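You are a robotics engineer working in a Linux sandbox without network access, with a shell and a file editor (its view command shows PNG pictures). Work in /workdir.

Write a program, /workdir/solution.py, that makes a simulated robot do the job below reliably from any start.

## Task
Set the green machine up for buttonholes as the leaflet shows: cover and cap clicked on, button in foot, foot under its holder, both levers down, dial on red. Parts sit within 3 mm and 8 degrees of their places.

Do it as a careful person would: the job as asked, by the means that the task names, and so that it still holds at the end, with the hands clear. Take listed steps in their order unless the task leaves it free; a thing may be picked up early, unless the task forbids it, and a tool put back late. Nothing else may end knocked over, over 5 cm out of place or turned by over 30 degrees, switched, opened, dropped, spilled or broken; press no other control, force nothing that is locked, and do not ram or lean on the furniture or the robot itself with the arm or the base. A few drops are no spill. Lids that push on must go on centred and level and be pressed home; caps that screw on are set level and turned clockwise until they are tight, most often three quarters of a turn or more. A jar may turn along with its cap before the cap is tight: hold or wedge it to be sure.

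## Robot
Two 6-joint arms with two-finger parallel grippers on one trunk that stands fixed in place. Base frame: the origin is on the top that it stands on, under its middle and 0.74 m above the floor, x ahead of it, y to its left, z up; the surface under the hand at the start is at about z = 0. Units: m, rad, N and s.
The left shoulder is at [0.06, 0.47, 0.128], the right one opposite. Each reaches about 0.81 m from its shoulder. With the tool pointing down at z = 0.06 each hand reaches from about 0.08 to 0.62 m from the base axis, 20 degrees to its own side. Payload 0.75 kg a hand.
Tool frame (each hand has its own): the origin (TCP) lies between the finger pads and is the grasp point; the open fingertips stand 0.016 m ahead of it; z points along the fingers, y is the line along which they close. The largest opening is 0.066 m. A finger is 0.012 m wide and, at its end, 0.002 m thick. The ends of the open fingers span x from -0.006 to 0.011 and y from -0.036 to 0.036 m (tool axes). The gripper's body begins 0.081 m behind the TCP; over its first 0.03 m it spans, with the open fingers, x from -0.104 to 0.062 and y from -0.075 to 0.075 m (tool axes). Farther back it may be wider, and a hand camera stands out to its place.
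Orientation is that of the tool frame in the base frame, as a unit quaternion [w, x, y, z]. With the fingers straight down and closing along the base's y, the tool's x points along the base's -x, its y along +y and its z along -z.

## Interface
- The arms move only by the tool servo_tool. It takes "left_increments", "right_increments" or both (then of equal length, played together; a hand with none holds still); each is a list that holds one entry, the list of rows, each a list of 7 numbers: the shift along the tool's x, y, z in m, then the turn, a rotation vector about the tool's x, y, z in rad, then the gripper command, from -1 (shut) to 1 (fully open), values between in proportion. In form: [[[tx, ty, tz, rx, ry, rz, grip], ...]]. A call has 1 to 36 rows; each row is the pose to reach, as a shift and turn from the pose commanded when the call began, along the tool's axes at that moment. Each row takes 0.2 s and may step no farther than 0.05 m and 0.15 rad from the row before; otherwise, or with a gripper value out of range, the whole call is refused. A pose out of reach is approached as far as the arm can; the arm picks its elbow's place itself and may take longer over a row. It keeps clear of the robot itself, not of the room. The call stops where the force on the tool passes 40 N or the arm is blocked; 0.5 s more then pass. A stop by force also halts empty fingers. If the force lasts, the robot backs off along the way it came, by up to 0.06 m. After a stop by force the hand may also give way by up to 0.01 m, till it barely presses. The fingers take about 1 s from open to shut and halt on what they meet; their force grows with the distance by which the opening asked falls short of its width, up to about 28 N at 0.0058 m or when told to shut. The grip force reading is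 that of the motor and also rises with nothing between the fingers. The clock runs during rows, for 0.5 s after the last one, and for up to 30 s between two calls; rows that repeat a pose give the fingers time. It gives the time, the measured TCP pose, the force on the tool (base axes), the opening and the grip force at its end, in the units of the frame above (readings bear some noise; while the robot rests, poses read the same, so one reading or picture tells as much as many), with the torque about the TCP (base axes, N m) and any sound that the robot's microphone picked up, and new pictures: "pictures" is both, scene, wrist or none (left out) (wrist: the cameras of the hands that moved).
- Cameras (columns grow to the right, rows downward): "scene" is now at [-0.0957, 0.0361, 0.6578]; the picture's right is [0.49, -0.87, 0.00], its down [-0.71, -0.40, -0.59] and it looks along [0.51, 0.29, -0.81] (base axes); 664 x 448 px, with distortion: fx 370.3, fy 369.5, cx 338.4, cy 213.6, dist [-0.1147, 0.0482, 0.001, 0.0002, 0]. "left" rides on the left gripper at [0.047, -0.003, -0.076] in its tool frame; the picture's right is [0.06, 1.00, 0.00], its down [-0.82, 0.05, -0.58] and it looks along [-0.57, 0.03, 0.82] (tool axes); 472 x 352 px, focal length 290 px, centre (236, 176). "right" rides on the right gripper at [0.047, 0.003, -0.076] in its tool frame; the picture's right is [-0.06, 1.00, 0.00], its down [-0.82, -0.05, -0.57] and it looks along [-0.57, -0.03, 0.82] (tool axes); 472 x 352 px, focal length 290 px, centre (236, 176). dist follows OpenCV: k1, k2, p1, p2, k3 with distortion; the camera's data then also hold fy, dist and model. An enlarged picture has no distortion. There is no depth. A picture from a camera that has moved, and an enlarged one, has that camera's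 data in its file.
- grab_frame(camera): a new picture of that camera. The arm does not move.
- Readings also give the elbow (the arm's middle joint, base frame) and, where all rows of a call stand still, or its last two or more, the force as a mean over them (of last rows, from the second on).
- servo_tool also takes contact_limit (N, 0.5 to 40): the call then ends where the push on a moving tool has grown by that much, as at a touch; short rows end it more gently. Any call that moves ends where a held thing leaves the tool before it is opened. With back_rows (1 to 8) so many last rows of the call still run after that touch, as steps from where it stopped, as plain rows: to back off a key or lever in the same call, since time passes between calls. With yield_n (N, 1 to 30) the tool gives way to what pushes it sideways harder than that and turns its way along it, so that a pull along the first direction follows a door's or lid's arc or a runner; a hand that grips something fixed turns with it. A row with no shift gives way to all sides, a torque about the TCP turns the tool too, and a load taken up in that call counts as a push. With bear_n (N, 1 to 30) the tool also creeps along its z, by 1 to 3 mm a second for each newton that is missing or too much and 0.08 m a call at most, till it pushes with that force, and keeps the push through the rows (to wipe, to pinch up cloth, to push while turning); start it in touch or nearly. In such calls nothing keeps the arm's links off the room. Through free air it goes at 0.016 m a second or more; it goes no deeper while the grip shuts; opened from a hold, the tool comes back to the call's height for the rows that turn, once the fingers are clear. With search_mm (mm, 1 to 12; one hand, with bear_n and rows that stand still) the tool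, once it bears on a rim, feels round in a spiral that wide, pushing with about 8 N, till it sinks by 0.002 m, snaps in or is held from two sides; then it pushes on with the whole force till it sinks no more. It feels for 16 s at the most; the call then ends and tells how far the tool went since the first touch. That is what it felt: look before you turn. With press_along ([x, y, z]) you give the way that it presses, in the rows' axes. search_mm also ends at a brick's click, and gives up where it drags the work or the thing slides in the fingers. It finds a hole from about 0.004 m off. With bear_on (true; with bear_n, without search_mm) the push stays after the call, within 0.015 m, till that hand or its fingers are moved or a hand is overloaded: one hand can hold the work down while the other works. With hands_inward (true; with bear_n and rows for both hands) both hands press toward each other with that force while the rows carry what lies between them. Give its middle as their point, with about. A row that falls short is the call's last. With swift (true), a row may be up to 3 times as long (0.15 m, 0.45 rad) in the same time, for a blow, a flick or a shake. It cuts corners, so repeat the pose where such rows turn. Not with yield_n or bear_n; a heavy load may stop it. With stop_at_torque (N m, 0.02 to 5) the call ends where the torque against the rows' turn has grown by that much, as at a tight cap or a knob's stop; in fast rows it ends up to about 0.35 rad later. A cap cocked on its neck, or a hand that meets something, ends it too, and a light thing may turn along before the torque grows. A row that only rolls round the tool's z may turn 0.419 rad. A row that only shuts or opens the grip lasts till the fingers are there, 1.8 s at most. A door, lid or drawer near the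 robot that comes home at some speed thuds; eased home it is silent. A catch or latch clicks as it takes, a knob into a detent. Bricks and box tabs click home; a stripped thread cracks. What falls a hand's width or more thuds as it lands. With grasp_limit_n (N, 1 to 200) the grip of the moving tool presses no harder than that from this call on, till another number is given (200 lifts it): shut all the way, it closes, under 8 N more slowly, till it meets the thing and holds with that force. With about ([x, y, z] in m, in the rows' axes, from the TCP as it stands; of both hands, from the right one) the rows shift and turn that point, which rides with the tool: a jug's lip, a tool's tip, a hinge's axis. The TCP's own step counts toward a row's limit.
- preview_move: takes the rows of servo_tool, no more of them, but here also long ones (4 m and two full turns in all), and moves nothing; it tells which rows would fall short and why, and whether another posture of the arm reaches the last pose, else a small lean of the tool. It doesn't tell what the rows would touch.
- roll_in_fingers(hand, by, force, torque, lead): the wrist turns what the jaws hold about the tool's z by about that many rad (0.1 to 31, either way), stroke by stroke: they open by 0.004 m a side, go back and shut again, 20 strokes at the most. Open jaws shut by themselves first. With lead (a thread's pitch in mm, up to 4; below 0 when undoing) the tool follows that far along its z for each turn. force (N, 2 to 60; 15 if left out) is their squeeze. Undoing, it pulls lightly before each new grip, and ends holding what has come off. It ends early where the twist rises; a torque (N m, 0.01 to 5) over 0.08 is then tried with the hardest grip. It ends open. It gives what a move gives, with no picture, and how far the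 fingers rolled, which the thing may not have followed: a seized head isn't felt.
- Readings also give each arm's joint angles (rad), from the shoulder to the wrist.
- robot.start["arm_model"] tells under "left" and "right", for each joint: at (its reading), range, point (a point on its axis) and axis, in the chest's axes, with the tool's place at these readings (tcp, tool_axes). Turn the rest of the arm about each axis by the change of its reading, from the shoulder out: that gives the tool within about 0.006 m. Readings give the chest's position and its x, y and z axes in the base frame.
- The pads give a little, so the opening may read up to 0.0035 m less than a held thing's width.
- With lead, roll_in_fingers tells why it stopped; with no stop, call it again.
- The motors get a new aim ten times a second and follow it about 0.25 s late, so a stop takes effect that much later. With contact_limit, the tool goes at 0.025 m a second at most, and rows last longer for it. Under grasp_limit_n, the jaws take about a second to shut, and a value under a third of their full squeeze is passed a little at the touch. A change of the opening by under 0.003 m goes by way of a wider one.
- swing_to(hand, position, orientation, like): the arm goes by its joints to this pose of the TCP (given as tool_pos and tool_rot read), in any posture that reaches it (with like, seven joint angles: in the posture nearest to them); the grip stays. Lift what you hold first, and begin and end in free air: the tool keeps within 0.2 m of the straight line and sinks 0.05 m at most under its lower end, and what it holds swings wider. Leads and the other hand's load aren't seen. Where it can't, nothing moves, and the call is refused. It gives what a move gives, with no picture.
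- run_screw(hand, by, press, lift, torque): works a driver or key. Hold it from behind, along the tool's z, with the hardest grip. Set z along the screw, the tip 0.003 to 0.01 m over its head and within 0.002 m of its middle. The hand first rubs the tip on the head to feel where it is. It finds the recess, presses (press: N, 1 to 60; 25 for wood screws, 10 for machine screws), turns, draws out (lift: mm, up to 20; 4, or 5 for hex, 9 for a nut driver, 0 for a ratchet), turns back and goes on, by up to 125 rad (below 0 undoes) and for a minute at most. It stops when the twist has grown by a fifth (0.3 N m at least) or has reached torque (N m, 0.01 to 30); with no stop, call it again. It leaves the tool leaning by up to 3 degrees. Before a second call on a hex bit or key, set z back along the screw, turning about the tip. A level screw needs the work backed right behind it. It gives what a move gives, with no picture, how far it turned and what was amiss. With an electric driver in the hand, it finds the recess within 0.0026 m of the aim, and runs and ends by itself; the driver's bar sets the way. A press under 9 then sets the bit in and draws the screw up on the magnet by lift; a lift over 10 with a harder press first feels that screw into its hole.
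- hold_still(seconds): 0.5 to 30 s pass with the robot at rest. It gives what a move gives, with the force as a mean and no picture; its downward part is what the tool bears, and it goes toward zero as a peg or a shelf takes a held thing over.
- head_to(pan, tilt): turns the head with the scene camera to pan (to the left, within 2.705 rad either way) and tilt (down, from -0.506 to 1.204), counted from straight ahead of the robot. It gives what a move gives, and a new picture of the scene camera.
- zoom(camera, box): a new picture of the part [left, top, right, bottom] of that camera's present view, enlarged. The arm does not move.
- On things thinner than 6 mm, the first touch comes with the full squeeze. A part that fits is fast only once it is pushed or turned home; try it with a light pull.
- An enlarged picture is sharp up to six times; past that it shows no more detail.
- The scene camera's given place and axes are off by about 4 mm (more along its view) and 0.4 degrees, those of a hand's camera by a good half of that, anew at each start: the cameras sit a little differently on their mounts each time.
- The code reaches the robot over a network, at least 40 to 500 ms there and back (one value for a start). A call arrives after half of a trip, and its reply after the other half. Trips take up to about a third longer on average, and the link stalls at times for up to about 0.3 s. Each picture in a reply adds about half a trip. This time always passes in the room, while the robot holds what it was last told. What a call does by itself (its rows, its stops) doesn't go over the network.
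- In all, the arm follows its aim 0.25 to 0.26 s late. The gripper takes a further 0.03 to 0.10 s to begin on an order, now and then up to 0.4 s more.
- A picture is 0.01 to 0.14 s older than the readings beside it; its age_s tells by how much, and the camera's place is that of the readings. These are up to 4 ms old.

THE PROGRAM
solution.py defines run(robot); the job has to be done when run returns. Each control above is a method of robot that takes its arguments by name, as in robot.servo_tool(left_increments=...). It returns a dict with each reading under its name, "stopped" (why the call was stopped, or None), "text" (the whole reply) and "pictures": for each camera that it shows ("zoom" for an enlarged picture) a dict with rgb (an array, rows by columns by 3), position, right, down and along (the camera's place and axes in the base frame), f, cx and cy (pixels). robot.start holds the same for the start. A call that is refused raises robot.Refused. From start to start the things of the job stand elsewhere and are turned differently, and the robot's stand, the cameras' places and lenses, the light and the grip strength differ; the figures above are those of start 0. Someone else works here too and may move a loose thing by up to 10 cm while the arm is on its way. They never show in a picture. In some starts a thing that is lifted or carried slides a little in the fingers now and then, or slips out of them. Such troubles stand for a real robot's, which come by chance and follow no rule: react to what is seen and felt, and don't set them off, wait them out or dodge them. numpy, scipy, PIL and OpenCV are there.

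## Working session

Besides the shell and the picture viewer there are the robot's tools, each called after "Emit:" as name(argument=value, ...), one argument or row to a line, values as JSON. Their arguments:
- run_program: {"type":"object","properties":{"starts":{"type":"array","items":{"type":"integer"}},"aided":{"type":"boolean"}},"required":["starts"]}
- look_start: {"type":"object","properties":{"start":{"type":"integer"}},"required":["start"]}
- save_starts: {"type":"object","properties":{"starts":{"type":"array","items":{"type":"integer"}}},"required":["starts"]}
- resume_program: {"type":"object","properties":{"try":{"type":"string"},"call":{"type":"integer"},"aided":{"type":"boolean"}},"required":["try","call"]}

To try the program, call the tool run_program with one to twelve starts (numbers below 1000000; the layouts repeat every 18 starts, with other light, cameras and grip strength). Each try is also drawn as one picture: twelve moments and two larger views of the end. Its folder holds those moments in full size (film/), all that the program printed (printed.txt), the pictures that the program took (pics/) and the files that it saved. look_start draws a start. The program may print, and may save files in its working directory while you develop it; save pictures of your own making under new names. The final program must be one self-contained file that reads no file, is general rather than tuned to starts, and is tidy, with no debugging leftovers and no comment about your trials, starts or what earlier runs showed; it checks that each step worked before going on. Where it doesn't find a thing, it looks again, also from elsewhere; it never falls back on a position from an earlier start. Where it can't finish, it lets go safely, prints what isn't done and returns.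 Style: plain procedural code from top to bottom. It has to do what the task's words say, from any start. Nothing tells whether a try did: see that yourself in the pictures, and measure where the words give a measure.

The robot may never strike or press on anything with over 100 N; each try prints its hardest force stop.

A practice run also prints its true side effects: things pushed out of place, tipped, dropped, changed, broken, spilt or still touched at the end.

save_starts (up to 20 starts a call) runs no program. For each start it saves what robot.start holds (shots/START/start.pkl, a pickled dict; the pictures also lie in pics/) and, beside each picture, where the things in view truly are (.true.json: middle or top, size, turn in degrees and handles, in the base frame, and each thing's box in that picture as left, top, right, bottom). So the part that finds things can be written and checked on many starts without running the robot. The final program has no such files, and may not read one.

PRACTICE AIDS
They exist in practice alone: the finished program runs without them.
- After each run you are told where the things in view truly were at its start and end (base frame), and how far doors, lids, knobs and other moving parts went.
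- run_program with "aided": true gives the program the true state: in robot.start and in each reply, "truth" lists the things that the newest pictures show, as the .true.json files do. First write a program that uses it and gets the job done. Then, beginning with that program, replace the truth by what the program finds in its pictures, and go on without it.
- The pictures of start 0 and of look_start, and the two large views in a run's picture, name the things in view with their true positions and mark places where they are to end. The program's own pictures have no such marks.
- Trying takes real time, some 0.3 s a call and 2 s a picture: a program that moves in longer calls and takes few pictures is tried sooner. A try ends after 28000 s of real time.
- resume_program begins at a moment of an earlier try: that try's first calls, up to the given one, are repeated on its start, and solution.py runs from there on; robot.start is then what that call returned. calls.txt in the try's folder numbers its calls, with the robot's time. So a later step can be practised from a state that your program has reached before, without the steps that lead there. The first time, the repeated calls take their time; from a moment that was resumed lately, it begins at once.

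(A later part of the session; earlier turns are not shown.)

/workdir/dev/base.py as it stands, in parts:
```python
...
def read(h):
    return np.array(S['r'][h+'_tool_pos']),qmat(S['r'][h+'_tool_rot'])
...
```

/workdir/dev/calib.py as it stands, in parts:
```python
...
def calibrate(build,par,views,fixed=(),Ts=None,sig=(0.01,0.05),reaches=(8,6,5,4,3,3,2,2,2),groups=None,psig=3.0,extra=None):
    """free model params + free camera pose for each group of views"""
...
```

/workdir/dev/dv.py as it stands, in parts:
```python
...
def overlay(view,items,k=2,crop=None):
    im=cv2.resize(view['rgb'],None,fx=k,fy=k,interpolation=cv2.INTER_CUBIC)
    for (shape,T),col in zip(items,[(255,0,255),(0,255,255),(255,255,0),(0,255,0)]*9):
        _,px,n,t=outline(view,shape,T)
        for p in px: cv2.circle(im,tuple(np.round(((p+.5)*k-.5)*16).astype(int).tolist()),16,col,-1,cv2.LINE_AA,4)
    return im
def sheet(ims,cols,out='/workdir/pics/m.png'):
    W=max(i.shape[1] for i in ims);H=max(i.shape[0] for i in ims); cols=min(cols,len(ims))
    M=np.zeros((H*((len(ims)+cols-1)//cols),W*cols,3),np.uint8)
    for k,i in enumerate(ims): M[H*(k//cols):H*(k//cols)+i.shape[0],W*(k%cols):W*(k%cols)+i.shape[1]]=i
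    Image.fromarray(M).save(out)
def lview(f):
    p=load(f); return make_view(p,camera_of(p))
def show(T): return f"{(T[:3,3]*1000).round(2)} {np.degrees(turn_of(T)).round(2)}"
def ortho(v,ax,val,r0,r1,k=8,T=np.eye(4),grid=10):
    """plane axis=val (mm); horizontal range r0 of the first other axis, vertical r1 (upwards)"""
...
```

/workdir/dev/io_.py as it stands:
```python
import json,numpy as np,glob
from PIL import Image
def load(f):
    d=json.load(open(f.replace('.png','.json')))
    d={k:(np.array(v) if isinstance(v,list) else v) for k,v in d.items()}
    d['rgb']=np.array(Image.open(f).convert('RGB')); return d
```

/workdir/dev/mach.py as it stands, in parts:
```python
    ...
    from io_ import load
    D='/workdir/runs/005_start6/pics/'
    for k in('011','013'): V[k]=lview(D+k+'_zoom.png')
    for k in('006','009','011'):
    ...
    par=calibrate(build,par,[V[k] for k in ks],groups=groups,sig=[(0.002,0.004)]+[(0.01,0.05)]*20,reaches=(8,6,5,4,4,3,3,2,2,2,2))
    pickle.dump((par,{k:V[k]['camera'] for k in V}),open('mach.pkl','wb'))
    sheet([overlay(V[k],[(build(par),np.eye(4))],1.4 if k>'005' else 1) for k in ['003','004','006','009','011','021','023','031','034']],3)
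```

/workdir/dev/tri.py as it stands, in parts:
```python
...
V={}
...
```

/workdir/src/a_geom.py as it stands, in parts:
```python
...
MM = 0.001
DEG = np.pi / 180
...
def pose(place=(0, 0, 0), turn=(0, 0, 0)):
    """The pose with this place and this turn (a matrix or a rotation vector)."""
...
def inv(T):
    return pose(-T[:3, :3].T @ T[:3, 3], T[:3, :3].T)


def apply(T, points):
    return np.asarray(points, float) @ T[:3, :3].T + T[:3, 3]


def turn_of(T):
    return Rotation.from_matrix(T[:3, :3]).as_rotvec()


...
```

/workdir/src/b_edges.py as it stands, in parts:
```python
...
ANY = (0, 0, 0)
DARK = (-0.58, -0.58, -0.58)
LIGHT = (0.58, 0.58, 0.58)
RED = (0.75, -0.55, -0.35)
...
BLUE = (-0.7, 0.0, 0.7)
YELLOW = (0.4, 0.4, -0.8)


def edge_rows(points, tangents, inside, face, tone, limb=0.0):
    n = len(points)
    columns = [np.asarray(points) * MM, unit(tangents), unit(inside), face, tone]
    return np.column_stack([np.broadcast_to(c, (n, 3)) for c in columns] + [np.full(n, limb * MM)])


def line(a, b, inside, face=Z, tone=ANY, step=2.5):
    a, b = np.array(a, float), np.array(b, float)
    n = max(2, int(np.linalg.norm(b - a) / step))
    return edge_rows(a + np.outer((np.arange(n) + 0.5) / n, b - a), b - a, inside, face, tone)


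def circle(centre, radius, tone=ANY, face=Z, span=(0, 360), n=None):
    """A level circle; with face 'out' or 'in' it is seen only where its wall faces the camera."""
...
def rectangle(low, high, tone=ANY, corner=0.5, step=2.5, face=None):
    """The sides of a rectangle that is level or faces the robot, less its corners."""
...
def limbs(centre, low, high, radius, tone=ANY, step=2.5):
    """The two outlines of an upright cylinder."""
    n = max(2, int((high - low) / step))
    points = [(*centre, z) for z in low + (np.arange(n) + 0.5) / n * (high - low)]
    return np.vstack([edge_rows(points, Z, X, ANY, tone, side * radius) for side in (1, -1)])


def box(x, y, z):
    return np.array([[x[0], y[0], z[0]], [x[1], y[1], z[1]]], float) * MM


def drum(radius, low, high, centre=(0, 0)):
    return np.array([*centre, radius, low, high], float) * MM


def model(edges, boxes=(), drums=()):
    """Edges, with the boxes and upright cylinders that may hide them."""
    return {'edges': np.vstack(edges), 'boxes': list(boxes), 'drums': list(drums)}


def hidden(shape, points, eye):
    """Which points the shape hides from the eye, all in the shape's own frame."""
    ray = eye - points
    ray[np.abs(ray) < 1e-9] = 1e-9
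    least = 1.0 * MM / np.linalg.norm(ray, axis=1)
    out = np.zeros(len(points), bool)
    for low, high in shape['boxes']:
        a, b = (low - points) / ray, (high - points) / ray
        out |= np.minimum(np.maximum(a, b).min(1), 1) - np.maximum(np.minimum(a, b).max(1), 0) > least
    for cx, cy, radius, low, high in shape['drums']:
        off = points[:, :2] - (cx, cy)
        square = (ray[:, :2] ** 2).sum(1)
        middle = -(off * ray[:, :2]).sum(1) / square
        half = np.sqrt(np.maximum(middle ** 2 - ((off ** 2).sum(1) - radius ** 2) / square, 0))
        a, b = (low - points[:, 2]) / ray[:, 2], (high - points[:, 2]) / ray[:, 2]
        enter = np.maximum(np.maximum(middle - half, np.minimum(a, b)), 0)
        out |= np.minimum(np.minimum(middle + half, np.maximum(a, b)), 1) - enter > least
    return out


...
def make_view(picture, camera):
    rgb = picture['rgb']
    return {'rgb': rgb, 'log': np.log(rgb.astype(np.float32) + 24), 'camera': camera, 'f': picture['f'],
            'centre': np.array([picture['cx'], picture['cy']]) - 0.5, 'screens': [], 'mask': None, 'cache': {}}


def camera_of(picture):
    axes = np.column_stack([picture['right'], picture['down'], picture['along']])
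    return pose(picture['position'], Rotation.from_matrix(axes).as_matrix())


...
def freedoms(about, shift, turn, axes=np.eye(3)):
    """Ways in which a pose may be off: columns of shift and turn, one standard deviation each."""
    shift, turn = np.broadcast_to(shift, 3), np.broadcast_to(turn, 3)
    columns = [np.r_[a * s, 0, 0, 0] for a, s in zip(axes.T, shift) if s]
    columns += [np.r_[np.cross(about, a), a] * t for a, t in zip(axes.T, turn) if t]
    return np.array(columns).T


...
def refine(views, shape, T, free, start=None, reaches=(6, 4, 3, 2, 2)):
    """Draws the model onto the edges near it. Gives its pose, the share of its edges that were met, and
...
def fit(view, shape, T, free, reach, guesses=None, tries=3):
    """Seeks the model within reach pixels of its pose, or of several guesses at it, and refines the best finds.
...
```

View /workdir/pics/m.png

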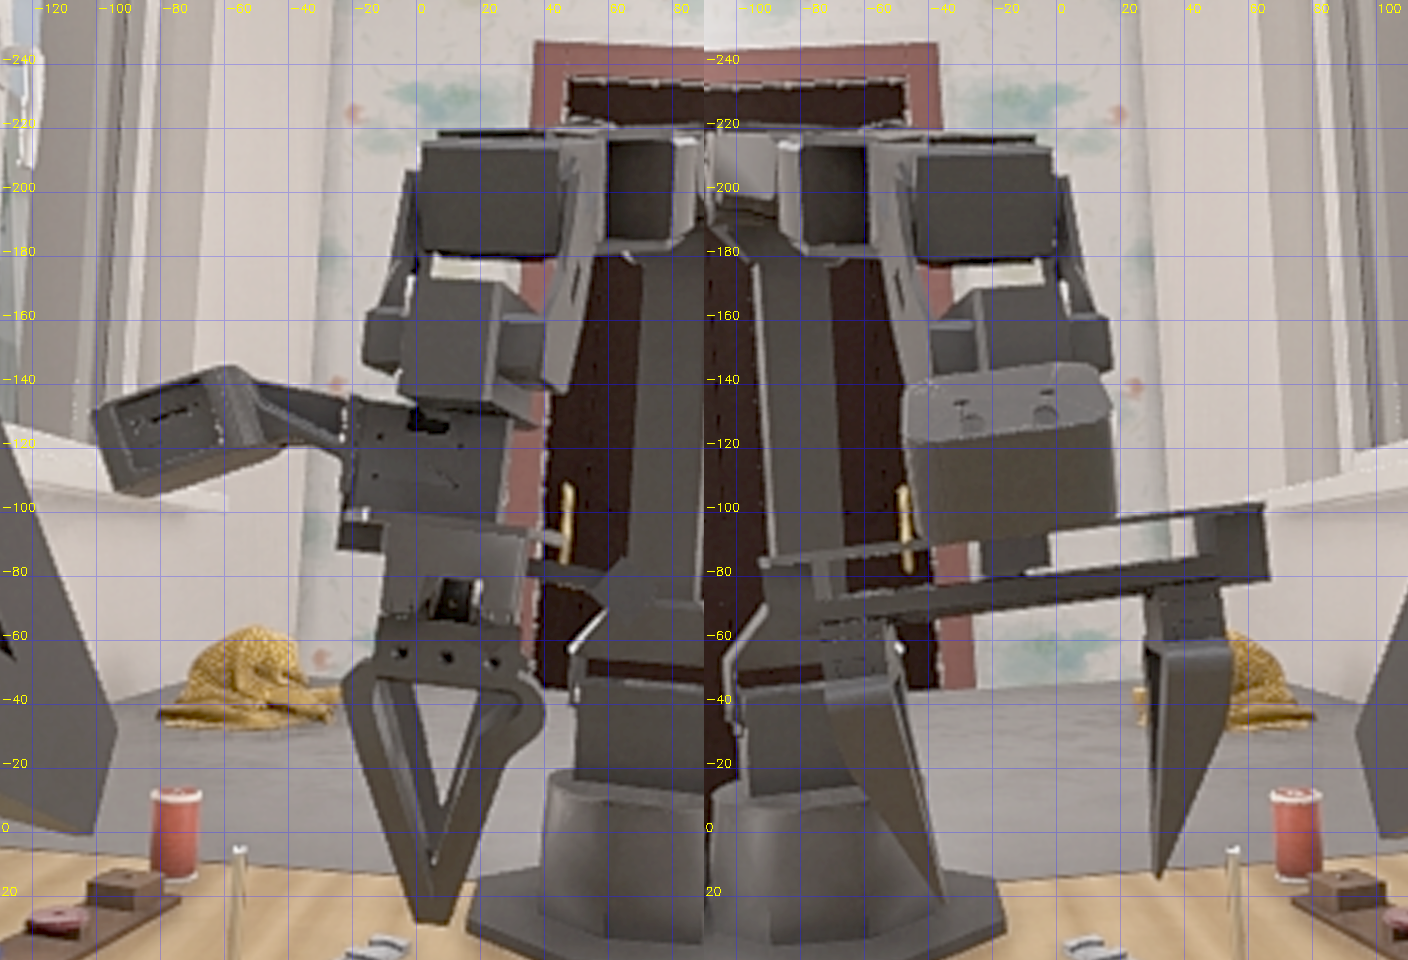

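```bash
cd /workdir; python3 - <<'E'
import re
s=open('src/b_edges.py').read()
s=s.replace('''def model(edges, boxes=(), drums=()):
    """Edges, with the boxes and upright cylinders that may hide them."""
    return {'edges': np.vstack(edges), 'boxes': list(boxes), 'drums': list(drums)}
''','''def model(edges, boxes=(), drums=()):
    """Edges, with the boxes and upright cylinders that make up the thing's bulk."""
    return {'edges': np.vstack(edges), 'boxes': list(boxes), 'drums': list(drums)}
''')
s=s.replace('''    least = 1.0 * MM / np.linalg.norm(ray, axis=1)
    out = np.zeros(len(points), bool)
    for low, high in shape['boxes']:
        a, b = (low - points) / ray, (high - points) / ray
''','''    skin, least = 0.6 * MM, 1.5 * MM / np.linalg.norm(ray, axis=1)
    out = np.zeros(len(points), bool)
    for low, high in shape['boxes']:
        a, b = (low + skin - points) / ray, (high - skin - points) / ray
''')
s=s.replace("- radius ** 2) / square, 0))\n        a, b = (low - points[:, 2]) / ray[:, 2], (high - points[:, 2]) / ray[:, 2]","- (radius - skin) ** 2) / square, 0))\n        a, b = (low + skin - points[:, 2]) / ray[:, 2], (high - skin - points[:, 2]) / ray[:, 2]")
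s=s.replace("YELLOW = (0.4, 0.4, -0.8)\n","YELLOW = (0.3, 0.1, -0.9)\nLABEL = (-0.2, -0.8, 0.55)\n")
open('src/b_edges.py','w').write(s)
E
cat > src/d_parts.py <<'E'


# ---------------------------------------------------------------- the loose things
# Each has its origin under its middle and is turned as it sits on the machine, whose front faces -x.

def opposite(tone):
    return tuple(-c for c in tone)


def around(count, distance, height, first=0):
    return [(distance * np.cos(a), distance * np.sin(a), height) for a in first * DEG + np.arange(count) * 2 * np.pi / count]


def foot_edges():
    edges = [rectangle((-65.3, -10.5, 9), (-49.1, 10.5, 9), ANY, 1.5),
             circle((49.5, 0, 6.8), 10.4, span=(-48, 48)), circle((49.5, 0, 6.8), 10.4, span=(132, 228)),
             rectangle((-4, 10.5, 9), (0, 15, 9), step=1.5), rectangle((14, 10.5, 9), (18, 15, 9), step=1.5),
             line((-34.7, -2.5, 5), (-34.7, 2.5, 5), X, Z, LIGHT, 1), line((-33.3, -2.5, 5), (-33.3, 2.5, 5), -X, Z, LIGHT, 1)]
    for x, half, z, inside, face in ((65.5, 10, 6.8, -X, Z), (33.6, 10, 6.8, X, Z), (65.5, 10, 0, -X, X), (-65.3, 10, 0, X, -X),
                                     (13.7, 7, 2.9, X, Z), (-24.3, 7, 1.1, -X, Z), (-43.4, 7, 1.1, X, Z)):
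        edges.append(line((x, -half, z), (x, half, z), inside, face))
    for side in (Y, -Y):
        for x0, x1, y, z, inside, face in ((-63, 64, 10.5, 0, -side, side), (-46, 31, 10.5, 4.45, -side, Z),
                                           (-46, 31, 7.5, 4.45, side, Z), (-22, 13, 7.5, 0, side, -side),
                                           (34, 42, 10.5, 6.8, -side, Z), (57, 65, 10.5, 6.8, -side, Z)):
            edges.append(line((x0, y * side[1], z), (x1, y * side[1], z), inside, face, step=3.5))
    return edges


SHAPES = {
    'basket': model([circle((0, 0, 14), 17.25), circle((0, 0, 14), 12.2), circle((0, 0, 12.6), 10.7),
                     circle((0, 0, 0.5), 17.5, DARK, 'out'), limbs((0, 0), 1, 13, 17.5, DARK),
                     circle((0, -20.2, 5.3), 1.9, LIGHT), rectangle((-3.5, -22.8, 5.3), (3.5, -15, 5.3), step=1)],
                    [box((-3.5, 3.5), (-22.8, -17), (0, 5.3))], [drum(17.5, 0, 14)]),
    'bobbin': model([circle((0, 0, 12), 10), circle((0, 0, 12), 3.15, DARK), circle((0, 0, 0), 10, ANY, 'out'),
                     limbs((0, 0), 1.5, 10.5, 9.4, RED, 1.5)] + [circle(c, 1.95, RED, n=8) for c in around(6, 6.73, 12, 30)],
                    drums=[drum(10, 0, 12)]),
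    'cover': model([rectangle((-21.7, -32.6, 2.5), (21.7, 32.6, 2.5), ANY, 1),
                    rectangle((-19.1, -13.1, 11), (-13.4, 13.1, 11), ANY, 1, 1.5),
                    line((-19.1, -13, 2.5), (-19.1, 13, 2.5), X, -X), line((-13.4, -13, 2.5), (-13.4, 13, 2.5), -X, X)],
                   [box((-19.1, -13.4), (-13.1, 13.1), (0, 11)), box((-21.7, 21.7), (-32.6, 32.6), (1.3, 2.5))]),
    'cam': model([circle((0, 0, 15), 17.7), circle((0, 0, 15), 5.4, DARK, span=(-125, 125)), circle((0, 0, 5), 17.7, ANY, 'out'),
                  line((-3.3, -3.5, 15), (-3.3, 3.5, 15), X, Z, DARK, 1),
                  rectangle((-13.55, -7.95, 15), (-7.6, 7.95, 15), LABEL, 0.3, 1.5),
                  rectangle((-11.3, -5.65, 15), (-9.9, 5.65, 15), opposite(LABEL), 0.1, 2)]
                 + [circle((0, 0, 5), radius, YELLOW, span=(a + middle - 7, a + middle + 7), n=3)
                    for a in range(0, 360, 40) for radius, middle in ((24, 0), (21.6, 20))],
                 drums=[drum(17.7, 0, 15), drum(24, 0, 5)]),
    'spindle': model([circle((0, 0, 20.6), 13), circle((0, 0, 12.5), 13, ANY, 'out'), limbs((0, 0), 13, 20, 13, ANY, 1.5),
                      limbs((0, 0), 24, 88, 2.7), circle((0, 0, 90), 1.8), limbs((0, 0), 1, 11, 3.8, ANY, 1.5)],
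                     drums=[drum(13, 12.5, 20.6), drum(2.7, 20, 90), drum(3.8, 0, 13)]),
    'felt': model([circle((0, 0, 4), 14), circle((0, 0, 4), 3.5, DARK), circle((0, 0, 0), 14, ANY, 'out')],
                  drums=[drum(14, 0, 4)]),
    'reel': model([circle((0, 0, 54), 14.95), circle((0, 0, 54), 12.8, RED), circle((0, 0, 54), 5.4, opposite(RED)),
                   circle((0, 0, 52.9), 3.45, DARK), limbs((0, 0), 4, 50, 14.6, RED), circle((0, 0, 0), 15, ANY, 'out'),
                   circle((0, 0, 2.2), 14.6, ANY, 'out')], drums=[drum(15, 0, 54)]),
    'cap': model([circle((0, 0, 2.8), 14.1), circle((0, 0, 0), 14.1, ANY, 'out'), circle((0, 0, 15), 7.5),
                  circle((0, 0, 15), 3, DARK), limbs((0, 0), 4, 14, 8.1, ANY, 1.5)],
                 drums=[drum(8.1, 0, 15), drum(14.1, 0, 2.8)]),
    'foot': model(foot_edges(), [box((-65.5, -49), (-10.5, 10.5), (0, 9)), box((-49, 34), (7.5, 10.5), (0, 4.5)),
                                 box((-49, 34), (-10.5, -7.5), (0, 4.5)), box((33.6, 39), (-10.5, 10.5), (0, 6.8)),
                                 box((60, 65.5), (-10.5, 10.5), (0, 6.8)), box((13.7, 65.5), (-10.5, 10.5), (0, 2.9)),
                                 box((-4, 0), (10.5, 15), (0, 9)), box((14, 18), (10.5, 15), (0, 9))]),
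    'button': model([circle((0, 0, 3), 9.95, BLUE), circle((0, 0, 5), 8)]
                    + [circle(c, 0.9, DARK, n=6) for c in around(4, 3.1, 4, 45)], drums=[drum(10, 0, 4.5)]),
    'rest': model([rectangle((-22, -90, 5.6), (22, 90, 5.6), DARK, 2, 5), rectangle((-14.5, 47.5, 20), (14.5, 76, 20), ANY, 1),
                   circle((0, 62, 20), 4.3, DARK)],
                  [box((-22, 22), (-90, 90), (0, 5.6)), box((-14.5, 14.5), (47.5, 76), (0, 20)),
                   box((-16.2, 16.2), (-4.5, 4.5), (0, 14)), box((-16.2, 16.2), (-66.8, -57.8), (0, 14))]),
}
E
cd dev; cat > tiles.py <<'E'
from calib import *
NAMES={'basket':'black bobbin basket','bobbin':'plastic bobbin','cover':'smoked well cover','cam':'yellow buttonhole cam','spindle':'long spool spindle','felt':'red felt washer','reel':'silk reel','cap':'reel cap','foot':'grey sliding foot','button':'coat button','rest':'small parts rest','leaflet':'buttonhole leaflet'}
def true_pose(n,T):
    t=T.get(NAMES[n])
    if t is None: return None
    P=pose([*t['centre'][:2],t['foot_top_z'][0]],Z*(t['yaw']+90)*DEG)
    return P@pose({'basket':[0,0.0025,0],'foot':[0,-0.0022,0]}.get(n,[0,0,0]))
STARTS=[0,1,2,3,5,6,7,8,12,15,16,17]
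def data(s):
    e=pickle.load(open(f'/workdir/runs/009_start{s}/log.pkl','rb'))[0]
    return [make_view(p,camera_of(p)) for p in e['pics'][1:]],e['truth']
def moved(shape,T):
    e=shape['edges'].copy(); e[:,:3]=apply(T,e[:,:3])
    for k in (3,6,9): e[:,k:k+3]=e[:,k:k+3]@T[:3,:3].T
    return e
if __name__=='__main__':
  out={}
  for s in STARTS:
    vs,T=data(s); E=[]; B=[]
    for n in SHAPES:
        P=true_pose(n,T)
        if P is not None:
            E.append((n,P))
    c=vs[0]['camera']; fr=freedoms(c[:3,3],0.005,0.008)
    # all parts as one model, self-occlusion resolved for this camera
    rows=[]
    for n,P in E:
        sh=SHAPES[n]; eye=apply(inv(P),c[:3,3]); e=sh['edges']; keep=(e[:,15]!=0)|~hidden(sh,e[:,:3].copy(),eye)
        rows.append(moved({'edges':e[keep]},P))
    M=model(rows)
    F,m,_=max((fit(v,M,np.eye(4),fr,25) for v in vs[:4]),key=lambda f:f[1])
    F,m,left=refine(vs[:4],M,F,fr,None,(8,6,4,3,2,2,2))
    print(s,round(m,2),show(inv(F)@c@inv(pose(turn=c[:3,:3]))),(c[:3,3]*1000).round(1),' '.join(f"{n}:{refine(vs[:4],SHAPES[n],F@P,freedoms(P[:3,3],(.001,.001,0),0))[1]:.2f}" for n,P in E))
    out[s]=inv(F)@c
  pickle.dump(out,open('scenecams.pkl','wb'))
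E
python3 tiles.py
```

```text
0 0.71 [-95.54  33.84 666.48] [-0.65  0.   -0.26] [-95.5  31.3 655.4] basket:0.82 bobbin:0.84 cover:0.77 cam:0.78 spindle:0.82 felt:0.72 reel:0.68 cap:0.76 foot:0.77 button:0.64 rest:0.49
1 0.68 [-97.05  27.01 663.53] [ 0.02 -0.16  0.01] [-95.4  31.1 655.2] basket:0.75 bobbin:0.83 cover:0.76 cam:0.77 spindle:0.83 felt:0.67 reel:0.66 cap:0.74 foot:0.83 button:0.63 rest:0.42
2 0.66 [-90.95  33.77 659.73] [-0.26  0.45 -0.07] [-95.4  31.1 655.3] basket:0.78 bobbin:0.79 cover:0.74 cam:0.66 spindle:0.81 felt:0.64 reel:0.63 cap:0.68 foot:0.79 button:0.67 rest:0.40
3 0.7 [-93.6   25.31 660.54] [0.12 0.01 0.2 ] [-95.6  31.2 655.1] basket:0.79 bobbin:0.81 cover:0.75 cam:0.75 spindle:0.91 felt:0.77 reel:0.67 cap:0.76 foot:0.88 button:0.68 rest:0.40
5 0.68 [-92.22  32.24 653.7 ] [ 0.61  0.34 -0.11] [-95.5  31.1 655.2] basket:0.75 bobbin:0.77 cover:0.78 cam:0.72 spindle:0.88 felt:0.74 reel:0.62 cap:0.73 foot:0.80 button:0.60 rest:0.34
6 0.66 [-92.3   32.73 653.54] [0.18 0.08 0.1 ] [-95.6  31.3 655.2] basket:0.74 bobbin:0.80 cover:0.88 cam:0.78 spindle:0.81 felt:0.67 reel:0.62 cap:0.73 foot:0.75 button:0.64 rest:0.43
7 0.71 [-95.85  28.05 666.53] [-0.36  0.44 -0.07] [-95.2  31.4 654.5] basket:0.81 bobbin:0.86 cover:0.83 cam:0.74 spindle:0.82 felt:0.69 reel:0.70 cap:0.74 foot:0.82 button:0.64 rest:0.42
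8 0.68 [-99.25  37.18 658.14] [-0.17 -0.43  0.03] [-95.5  31.2 655.2] basket:0.77 bobbin:0.83 cover:0.81 cam:0.69 spindle:0.85 felt:0.69 reel:0.67 cap:0.71 foot:0.81 button:0.62 rest:0.40
12 0.7 [-99.85  30.37 653.3 ] [-0.18 -0.02  0.18] [-95.5  31.1 655.2] basket:0.79 bobbin:0.86 cover:0.71 cam:0.72 spindle:0.85 felt:0.68 reel:0.65 cap:0.76 foot:0.82 button:0.63 rest:0.45
15 0.69 [-101.05   30.8   659.12] [ 0.03 -0.04 -0.01] [-95.3  31.1 655.3] basket:0.79 bobbin:0.85 cover:0.82 cam:0.65 felt:0.65 reel:0.67 cap:0.71 foot:0.76 button:0.66 rest:0.42
16 0.69 [-104.19   28.38  660.62] [ 0.31  0.22 -0.06] [-94.8  31.4 654.3] basket:0.72 bobbin:0.79 cover:0.88 cam:0.77 spindle:0.87 felt:0.66 reel:0.70 cap:0.70 foot:0.73 button:0.60 rest:0.42
17 0.67 [-98.94  29.14 661.47] [ 0.01  0.27 -0.09] [-95.4  31.1 655.3] basket:0.75 bobbin:0.82 cover:0.73 cam:0.66 spindle:0.85 felt:0.71 reel:0.67 cap:0.73 foot:0.80 button:0.63 rest:0.41
```

```bash
cd /workdir/dev; cat > mach2.py <<'E'
from tiles import *
import mach
from tri import V
def bar(a,b,r,tone=ANY,step=6):
    a,b=np.array(a,float),np.array(b,float); n=max(2,int(np.linalg.norm(b-a)/step))
    return edge_rows(a+np.outer((np.arange(n)+.5)/n,b-a),b-a,X,ANY,tone,r)
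def build(p):
    g=type('o',(),p); m=mach.build(p)
    return m
par,cams=pickle.load(open('mach.pkl','rb'))
SC=pickle.load(open('scenecams.pkl','rb'))
sv=[];Ts=[]
for s in STARTS:
    vs,T=data(s); off=np.array(T['green pattern dial']['centre'])-[0.285,-0.162,0.156]
    for v in (vs[4],vs[2]): v['camera']=SC[s].copy(); sv.append(v); Ts.append(pose(off))
if __name__=='__main__':
  sh=build(par); R=[]
  for v,T in list(zip(sv,Ts))[::2]:
    F,m,_=fit(v,sh,T,freedoms(T[:3,3]+[.33,-.05,.15],0.006,0.01),30,tries=4); D=inv(T)@F; R.append(D); print(round(m,2),show(D),(apply(D,[.308,.028,.069])*1000).round(1),(apply(D,[.355,-.164,.235])*1000).round(1))
  D=pose(np.median([d[:3,3] for d in R],0),np.median([turn_of(d) for d in R],0))
  dx,dy,dz=(apply(D,[.33,-.05,.15])-[.33,-.05,.15])*1000; print(dx,dy,dz)
  for k in 'wx0 wx1 rx px0 px1 sx bx0 bx1 fx cx ox hx'.split(): par[k]+=dx
  for k in 'wy0 wy1 ry dy py0 py1 sy0 sy1 b0 b1 b2 b3 ly0 ly1 dy0 dy1 my0 my1 ty0 ty1 oy hy'.split(): par[k]+=dy
  for k in 'zb rz dz lz0 lz1 dz0 dz1 mz0 mz1 tz0 tz1 zt zs'.split(): par[k]+=dz
  D2='/workdir/runs/005_start6/pics/'
  for k in('006','009','011'): V[k]=lview(D2+k+'_zoom.png')
  hv=[]
  for k in cams: V[k]['camera']=pose(np.array([dx,dy,dz])/1000)@cams[k]; hv.append(V[k])
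  groups=[i//2 for i in range(len(sv))]+[12+i for i in range(len(hv))]
  par=calibrate(build,par,sv+hv,Ts=Ts+[np.eye(4)]*len(hv),groups=groups,sig=[(0.0015,0.001)]*12+[(0.01,0.05)]*len(hv),reaches=(5,4,4,3,3,2,2,2))
  pickle.dump((par,{k:V[k]['camera'] for k in cams},[v['camera'] for v in sv]),open('mach2.pkl','wb'))
  print(list(cams))
  sheet([overlay(v,[(build(par),T)],1.4) for v,T in list(zip(sv,Ts))[:4]],2)
E
python3 mach2.py
```

```text
0.94 [-1.01  3.12 -0.  ] [-0.16  0.03  0.04] [307.   31.5  68.7] [ 354.2 -160.   235.3]
0.94 [-0.04  3.13 -1.22] [0.25 0.26 0.15] [308.2  31.7  66.5] [ 356.4 -161.   231.5]
0.92 [-0.59  3.23  1.3 ] [-0.06  0.51  0.05] [308.   31.6  67.5] [ 356.6 -160.2  233.3]
0.92 [-0.11  3.46 -1.76] [0.28 0.4  0.08] [308.3  31.6  65.2] [ 356.8 -161.2  229.9]
0.91 [ 0.34  3.66 -2.53] [0.35 0.13 0.1 ] [308.4  31.8  66. ] [ 356.1 -161.2  230.7]
0.92 [ 0.11  3.15 -1.92] [0.16 0.14 0.12] [308.2  31.6  66.4] [ 356.  -160.7  231.8]
0.92 [-0.56  3.13  0.7 ] [0.13 0.46 0.1 ] [307.9  31.5  67.3] [ 356.6 -160.8  232.4]
0.93 [-1.31  3.28 -1.02] [-0.12 -0.16 -0.04] [306.5  31.2  68.8] [ 352.9 -160.5  235.3]
0.93 [ 0.61  3.28 -3.65] [ 0.16 -0.06  0.16] [308.5  32.   65.7] [ 355.8 -160.4  231.2]
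0.93 [ 0.03  2.9  -2.11] [0.22 0.14 0.15] [308.1  31.4  66.3] [ 356.  -161.1  231.4]
0.91 [ 0.4   3.6  -1.86] [0.11 0.15 0.06] [308.5  31.8  66.4] [ 356.2 -160.5  231.9]
0.93 [-0.72  3.14 -0.38] [0.09 0.28 0.05] [307.6  31.3  67.2] [ 355.5 -160.9  232.6]
0.37480938330614055 3.3236340452547295 -2.443869533612364
median resid 0.16
zb=66.90(±0.8), wx0=286.20(±0.6), wx1=330.01(±0.6), wy0=-1.71(±0.4), wy1=64.56(±0.4), lw=2.02, ld=2.77, rx=308.00(±0.6), ry=31.48(±0.4), rz=54.20(±0.8), ro=20.20, ri=17.99, dy=4.17(±0.4), dz=49.99(±0.8), dr=1.91, px0=329.83(±0.6), px1=373.79(±0.7), py0=-2.00(±0.4), py1=64.85(±0.4), sx=365.66(±0.7), sy0=3.07(±0.4), sy1=57.68(±0.4), sr=3.06, b0=37.61(±0.4), b1=33.54(±0.4), b2=29.29(±0.4), b3=25.22(±0.4), bw=1.03, bx0=334.39(±0.6), bx1=356.50(±0.7), fx=320.92(±0.6), ly0=-120.00(±0.5), ly1=-15.15(±0.4), lz0=177.65(±0.7), lz1=218.58(±0.6), cx=296.90(±0.6), dy0=-201.19(±0.5), dy1=-128.44(±0.4), dz0=98.43(±0.8), dz1=200.12(±0.7), my0=-195.15(±0.5), my1=-188.92(±0.5), mz0=160.13(±0.7), mz1=172.59(±0.7), ty0=32.44(±0.4), ty1=34.36(±0.4), tz0=145.46(±0.7), tz1=222.59(±0.6), ox=353.98(±0.8), oy=-65.67(±0.4), zt=232.71(±3.0), orr=25.16(±3.0), hx=355.27(±3.0), hy=-160.51(±3.0), hr=7.87(±3.0), hi=4.01(±3.0), zs=242.61(±0.7), srr=5.04
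['002', '003', '004', '006', '009', '016', '021', '023', '026', '028', '031', '034', '011']
```

View /workdir/pics/m.png

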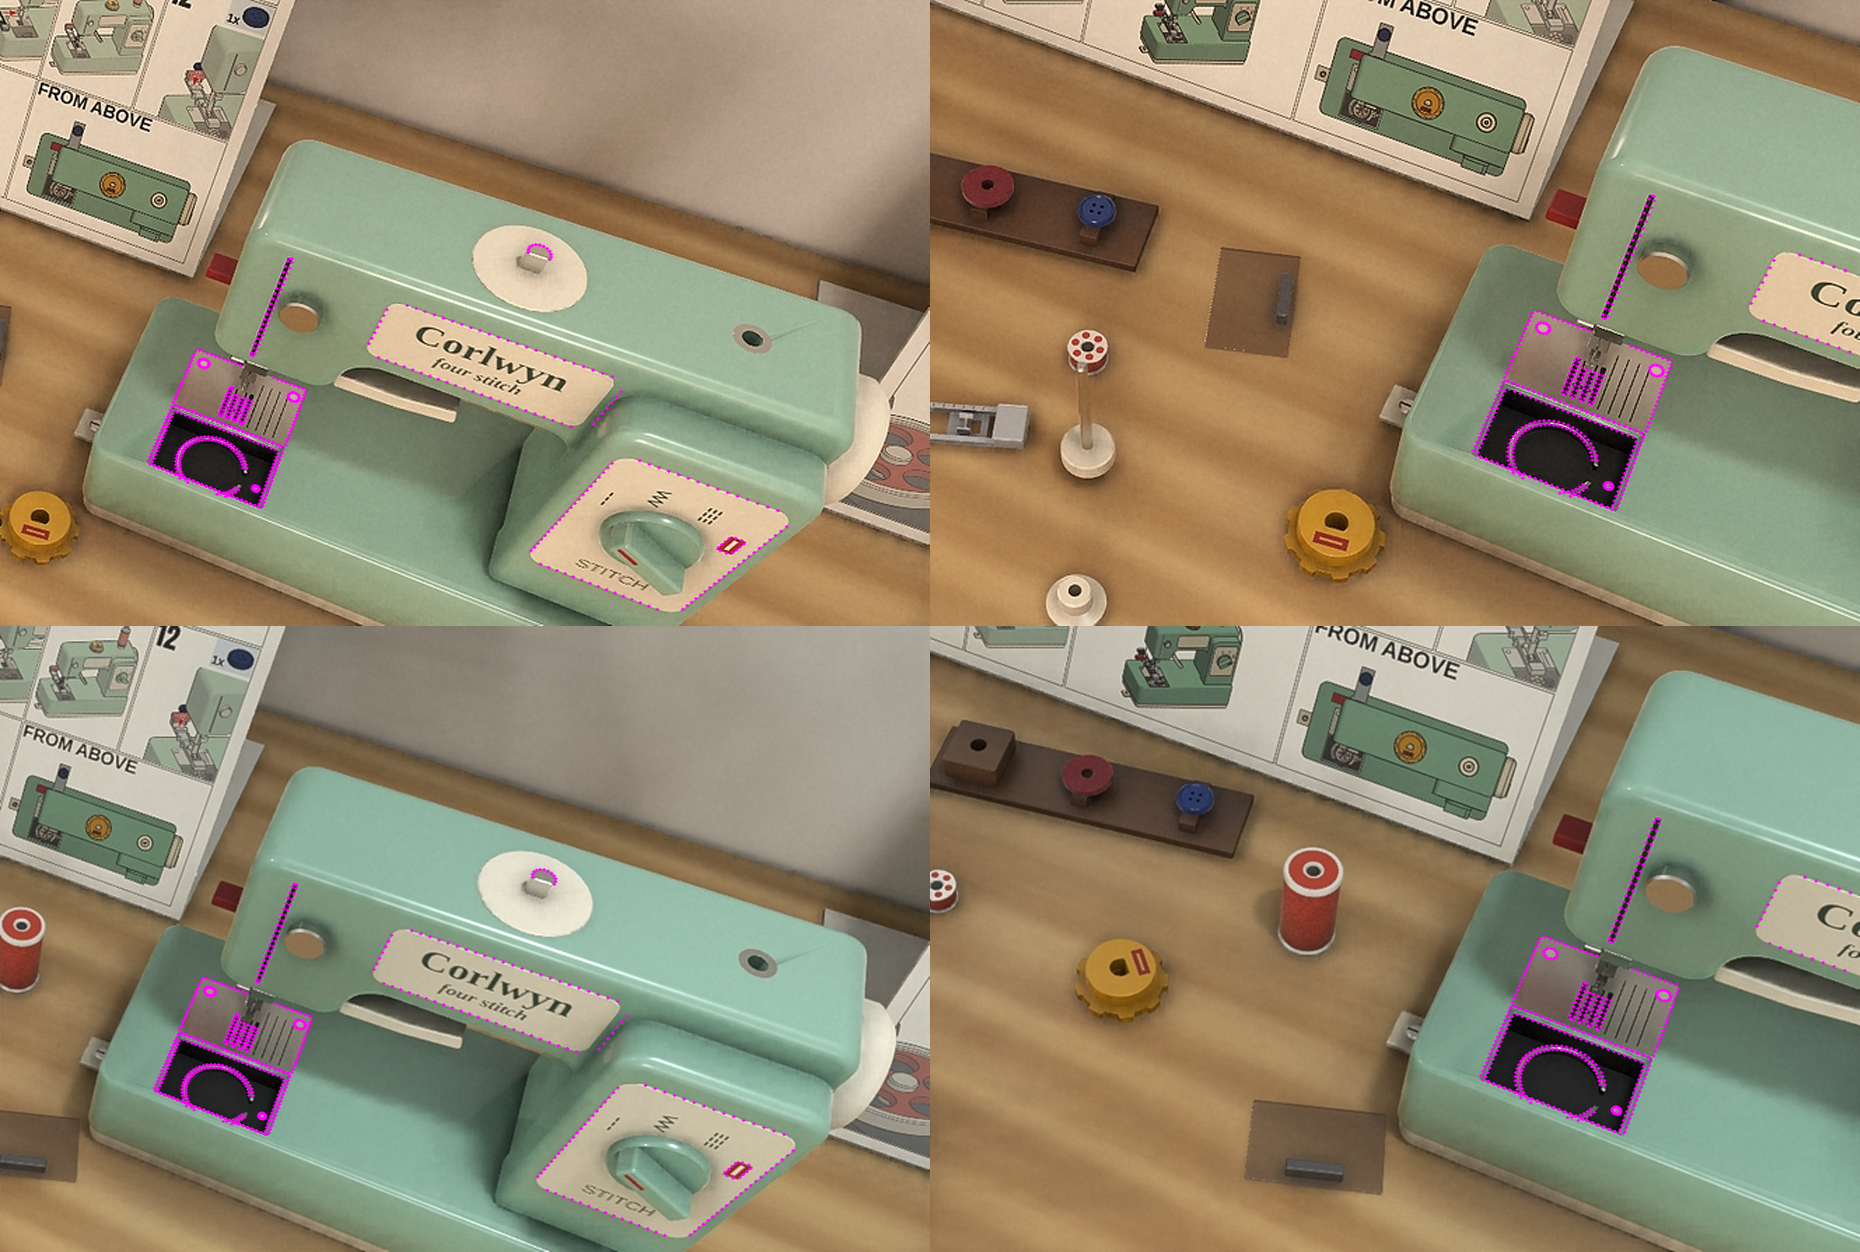

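```bash
cd /workdir/dev; python3 - <<'E'
from dv import *
from tri import V
D2='/workdir/runs/005_start6/pics/'
for k in('006','009','011'): V[k]=lview(D2+k+'_zoom.png')
par,cams,_=pickle.load(open('mach2.pkl','rb'))
ims=[]
for k in cams:
    V[k]['camera']=cams[k]; im=cv2.resize(V[k]['rgb'],(472,352)); cv2.putText(im,k+' '+str((cams[k][:3,3]*1000).round()),(5,20),0,.6,(255,255,0),2); ims.append(im)
sheet(ims,4)
E
```

```text
(no output)
```

View /workdir/pics/m.png

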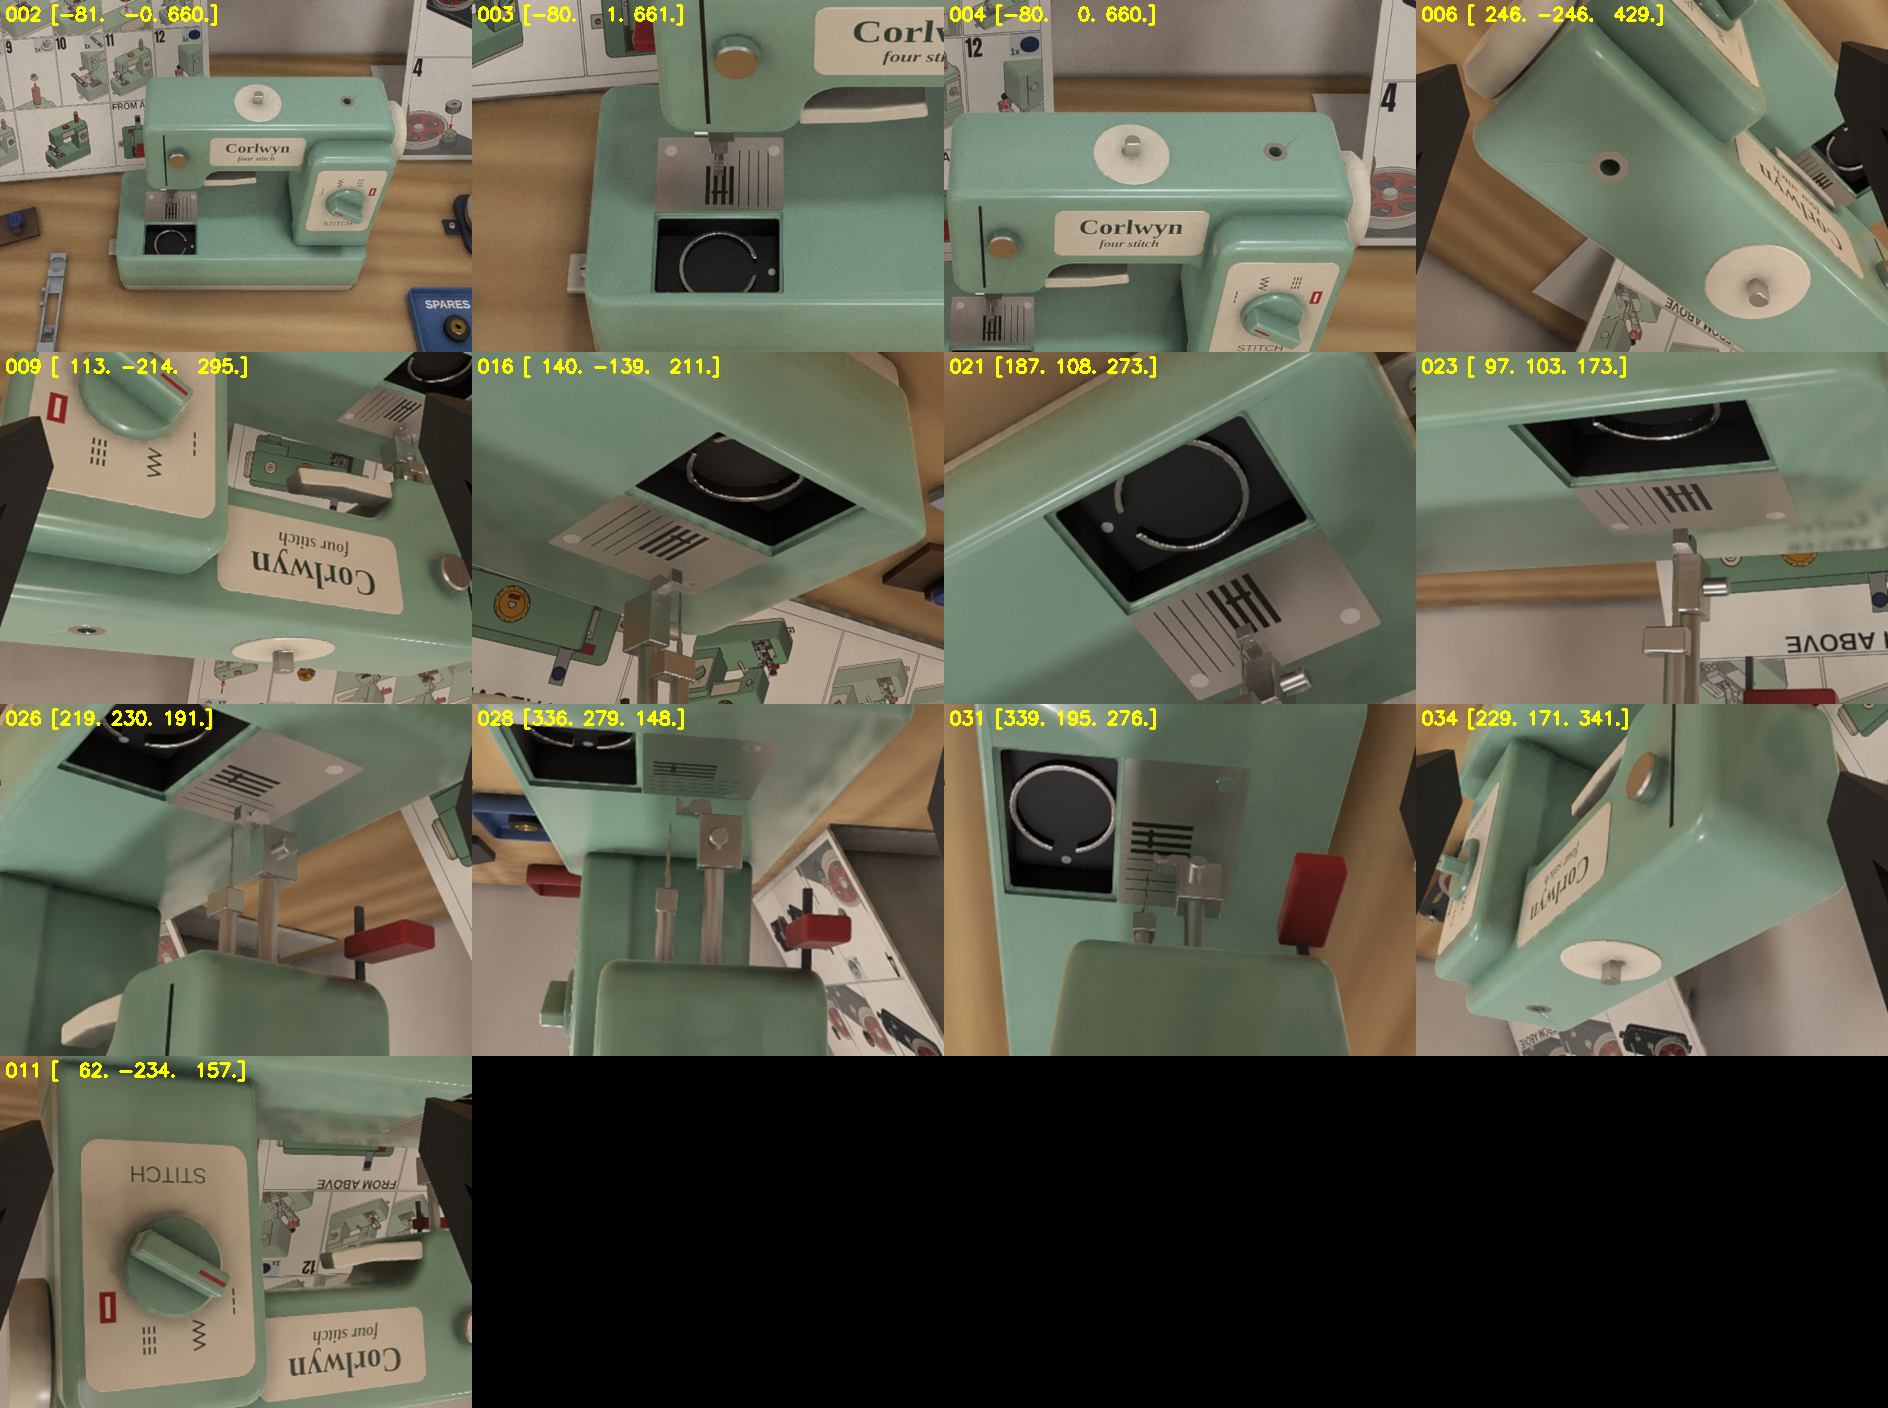

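```bash
cd /workdir/dev; python3 - <<'E'
from dv import *
from tri import V
D2='/workdir/runs/005_start6/pics/'
for k in('006','009','011'): V[k]=lview(D2+k+'_zoom.png')
par,cams,_=pickle.load(open('mach2.pkl','rb'))
for k in cams: V[k]['camera']=cams[k]
T=pose([.308,.0315,0])
sheet([ortho(V['011'],0,-30,(-150,-240),(115,195),7,T),ortho(V['011'],0,14,(-20,-110),(115,195),7,T),ortho(V['009'],0,14,(-20,-110),(115,195),7,T),
ortho(V['028'],1,0,(10,100),(62,142),7,T),ortho(V['031'],2,135,(10,100),(-20,60),7,T),ortho(V['026'],0,70,(70,-20),(82,162),7,T)],3)
E
```

```text
(no output)
```

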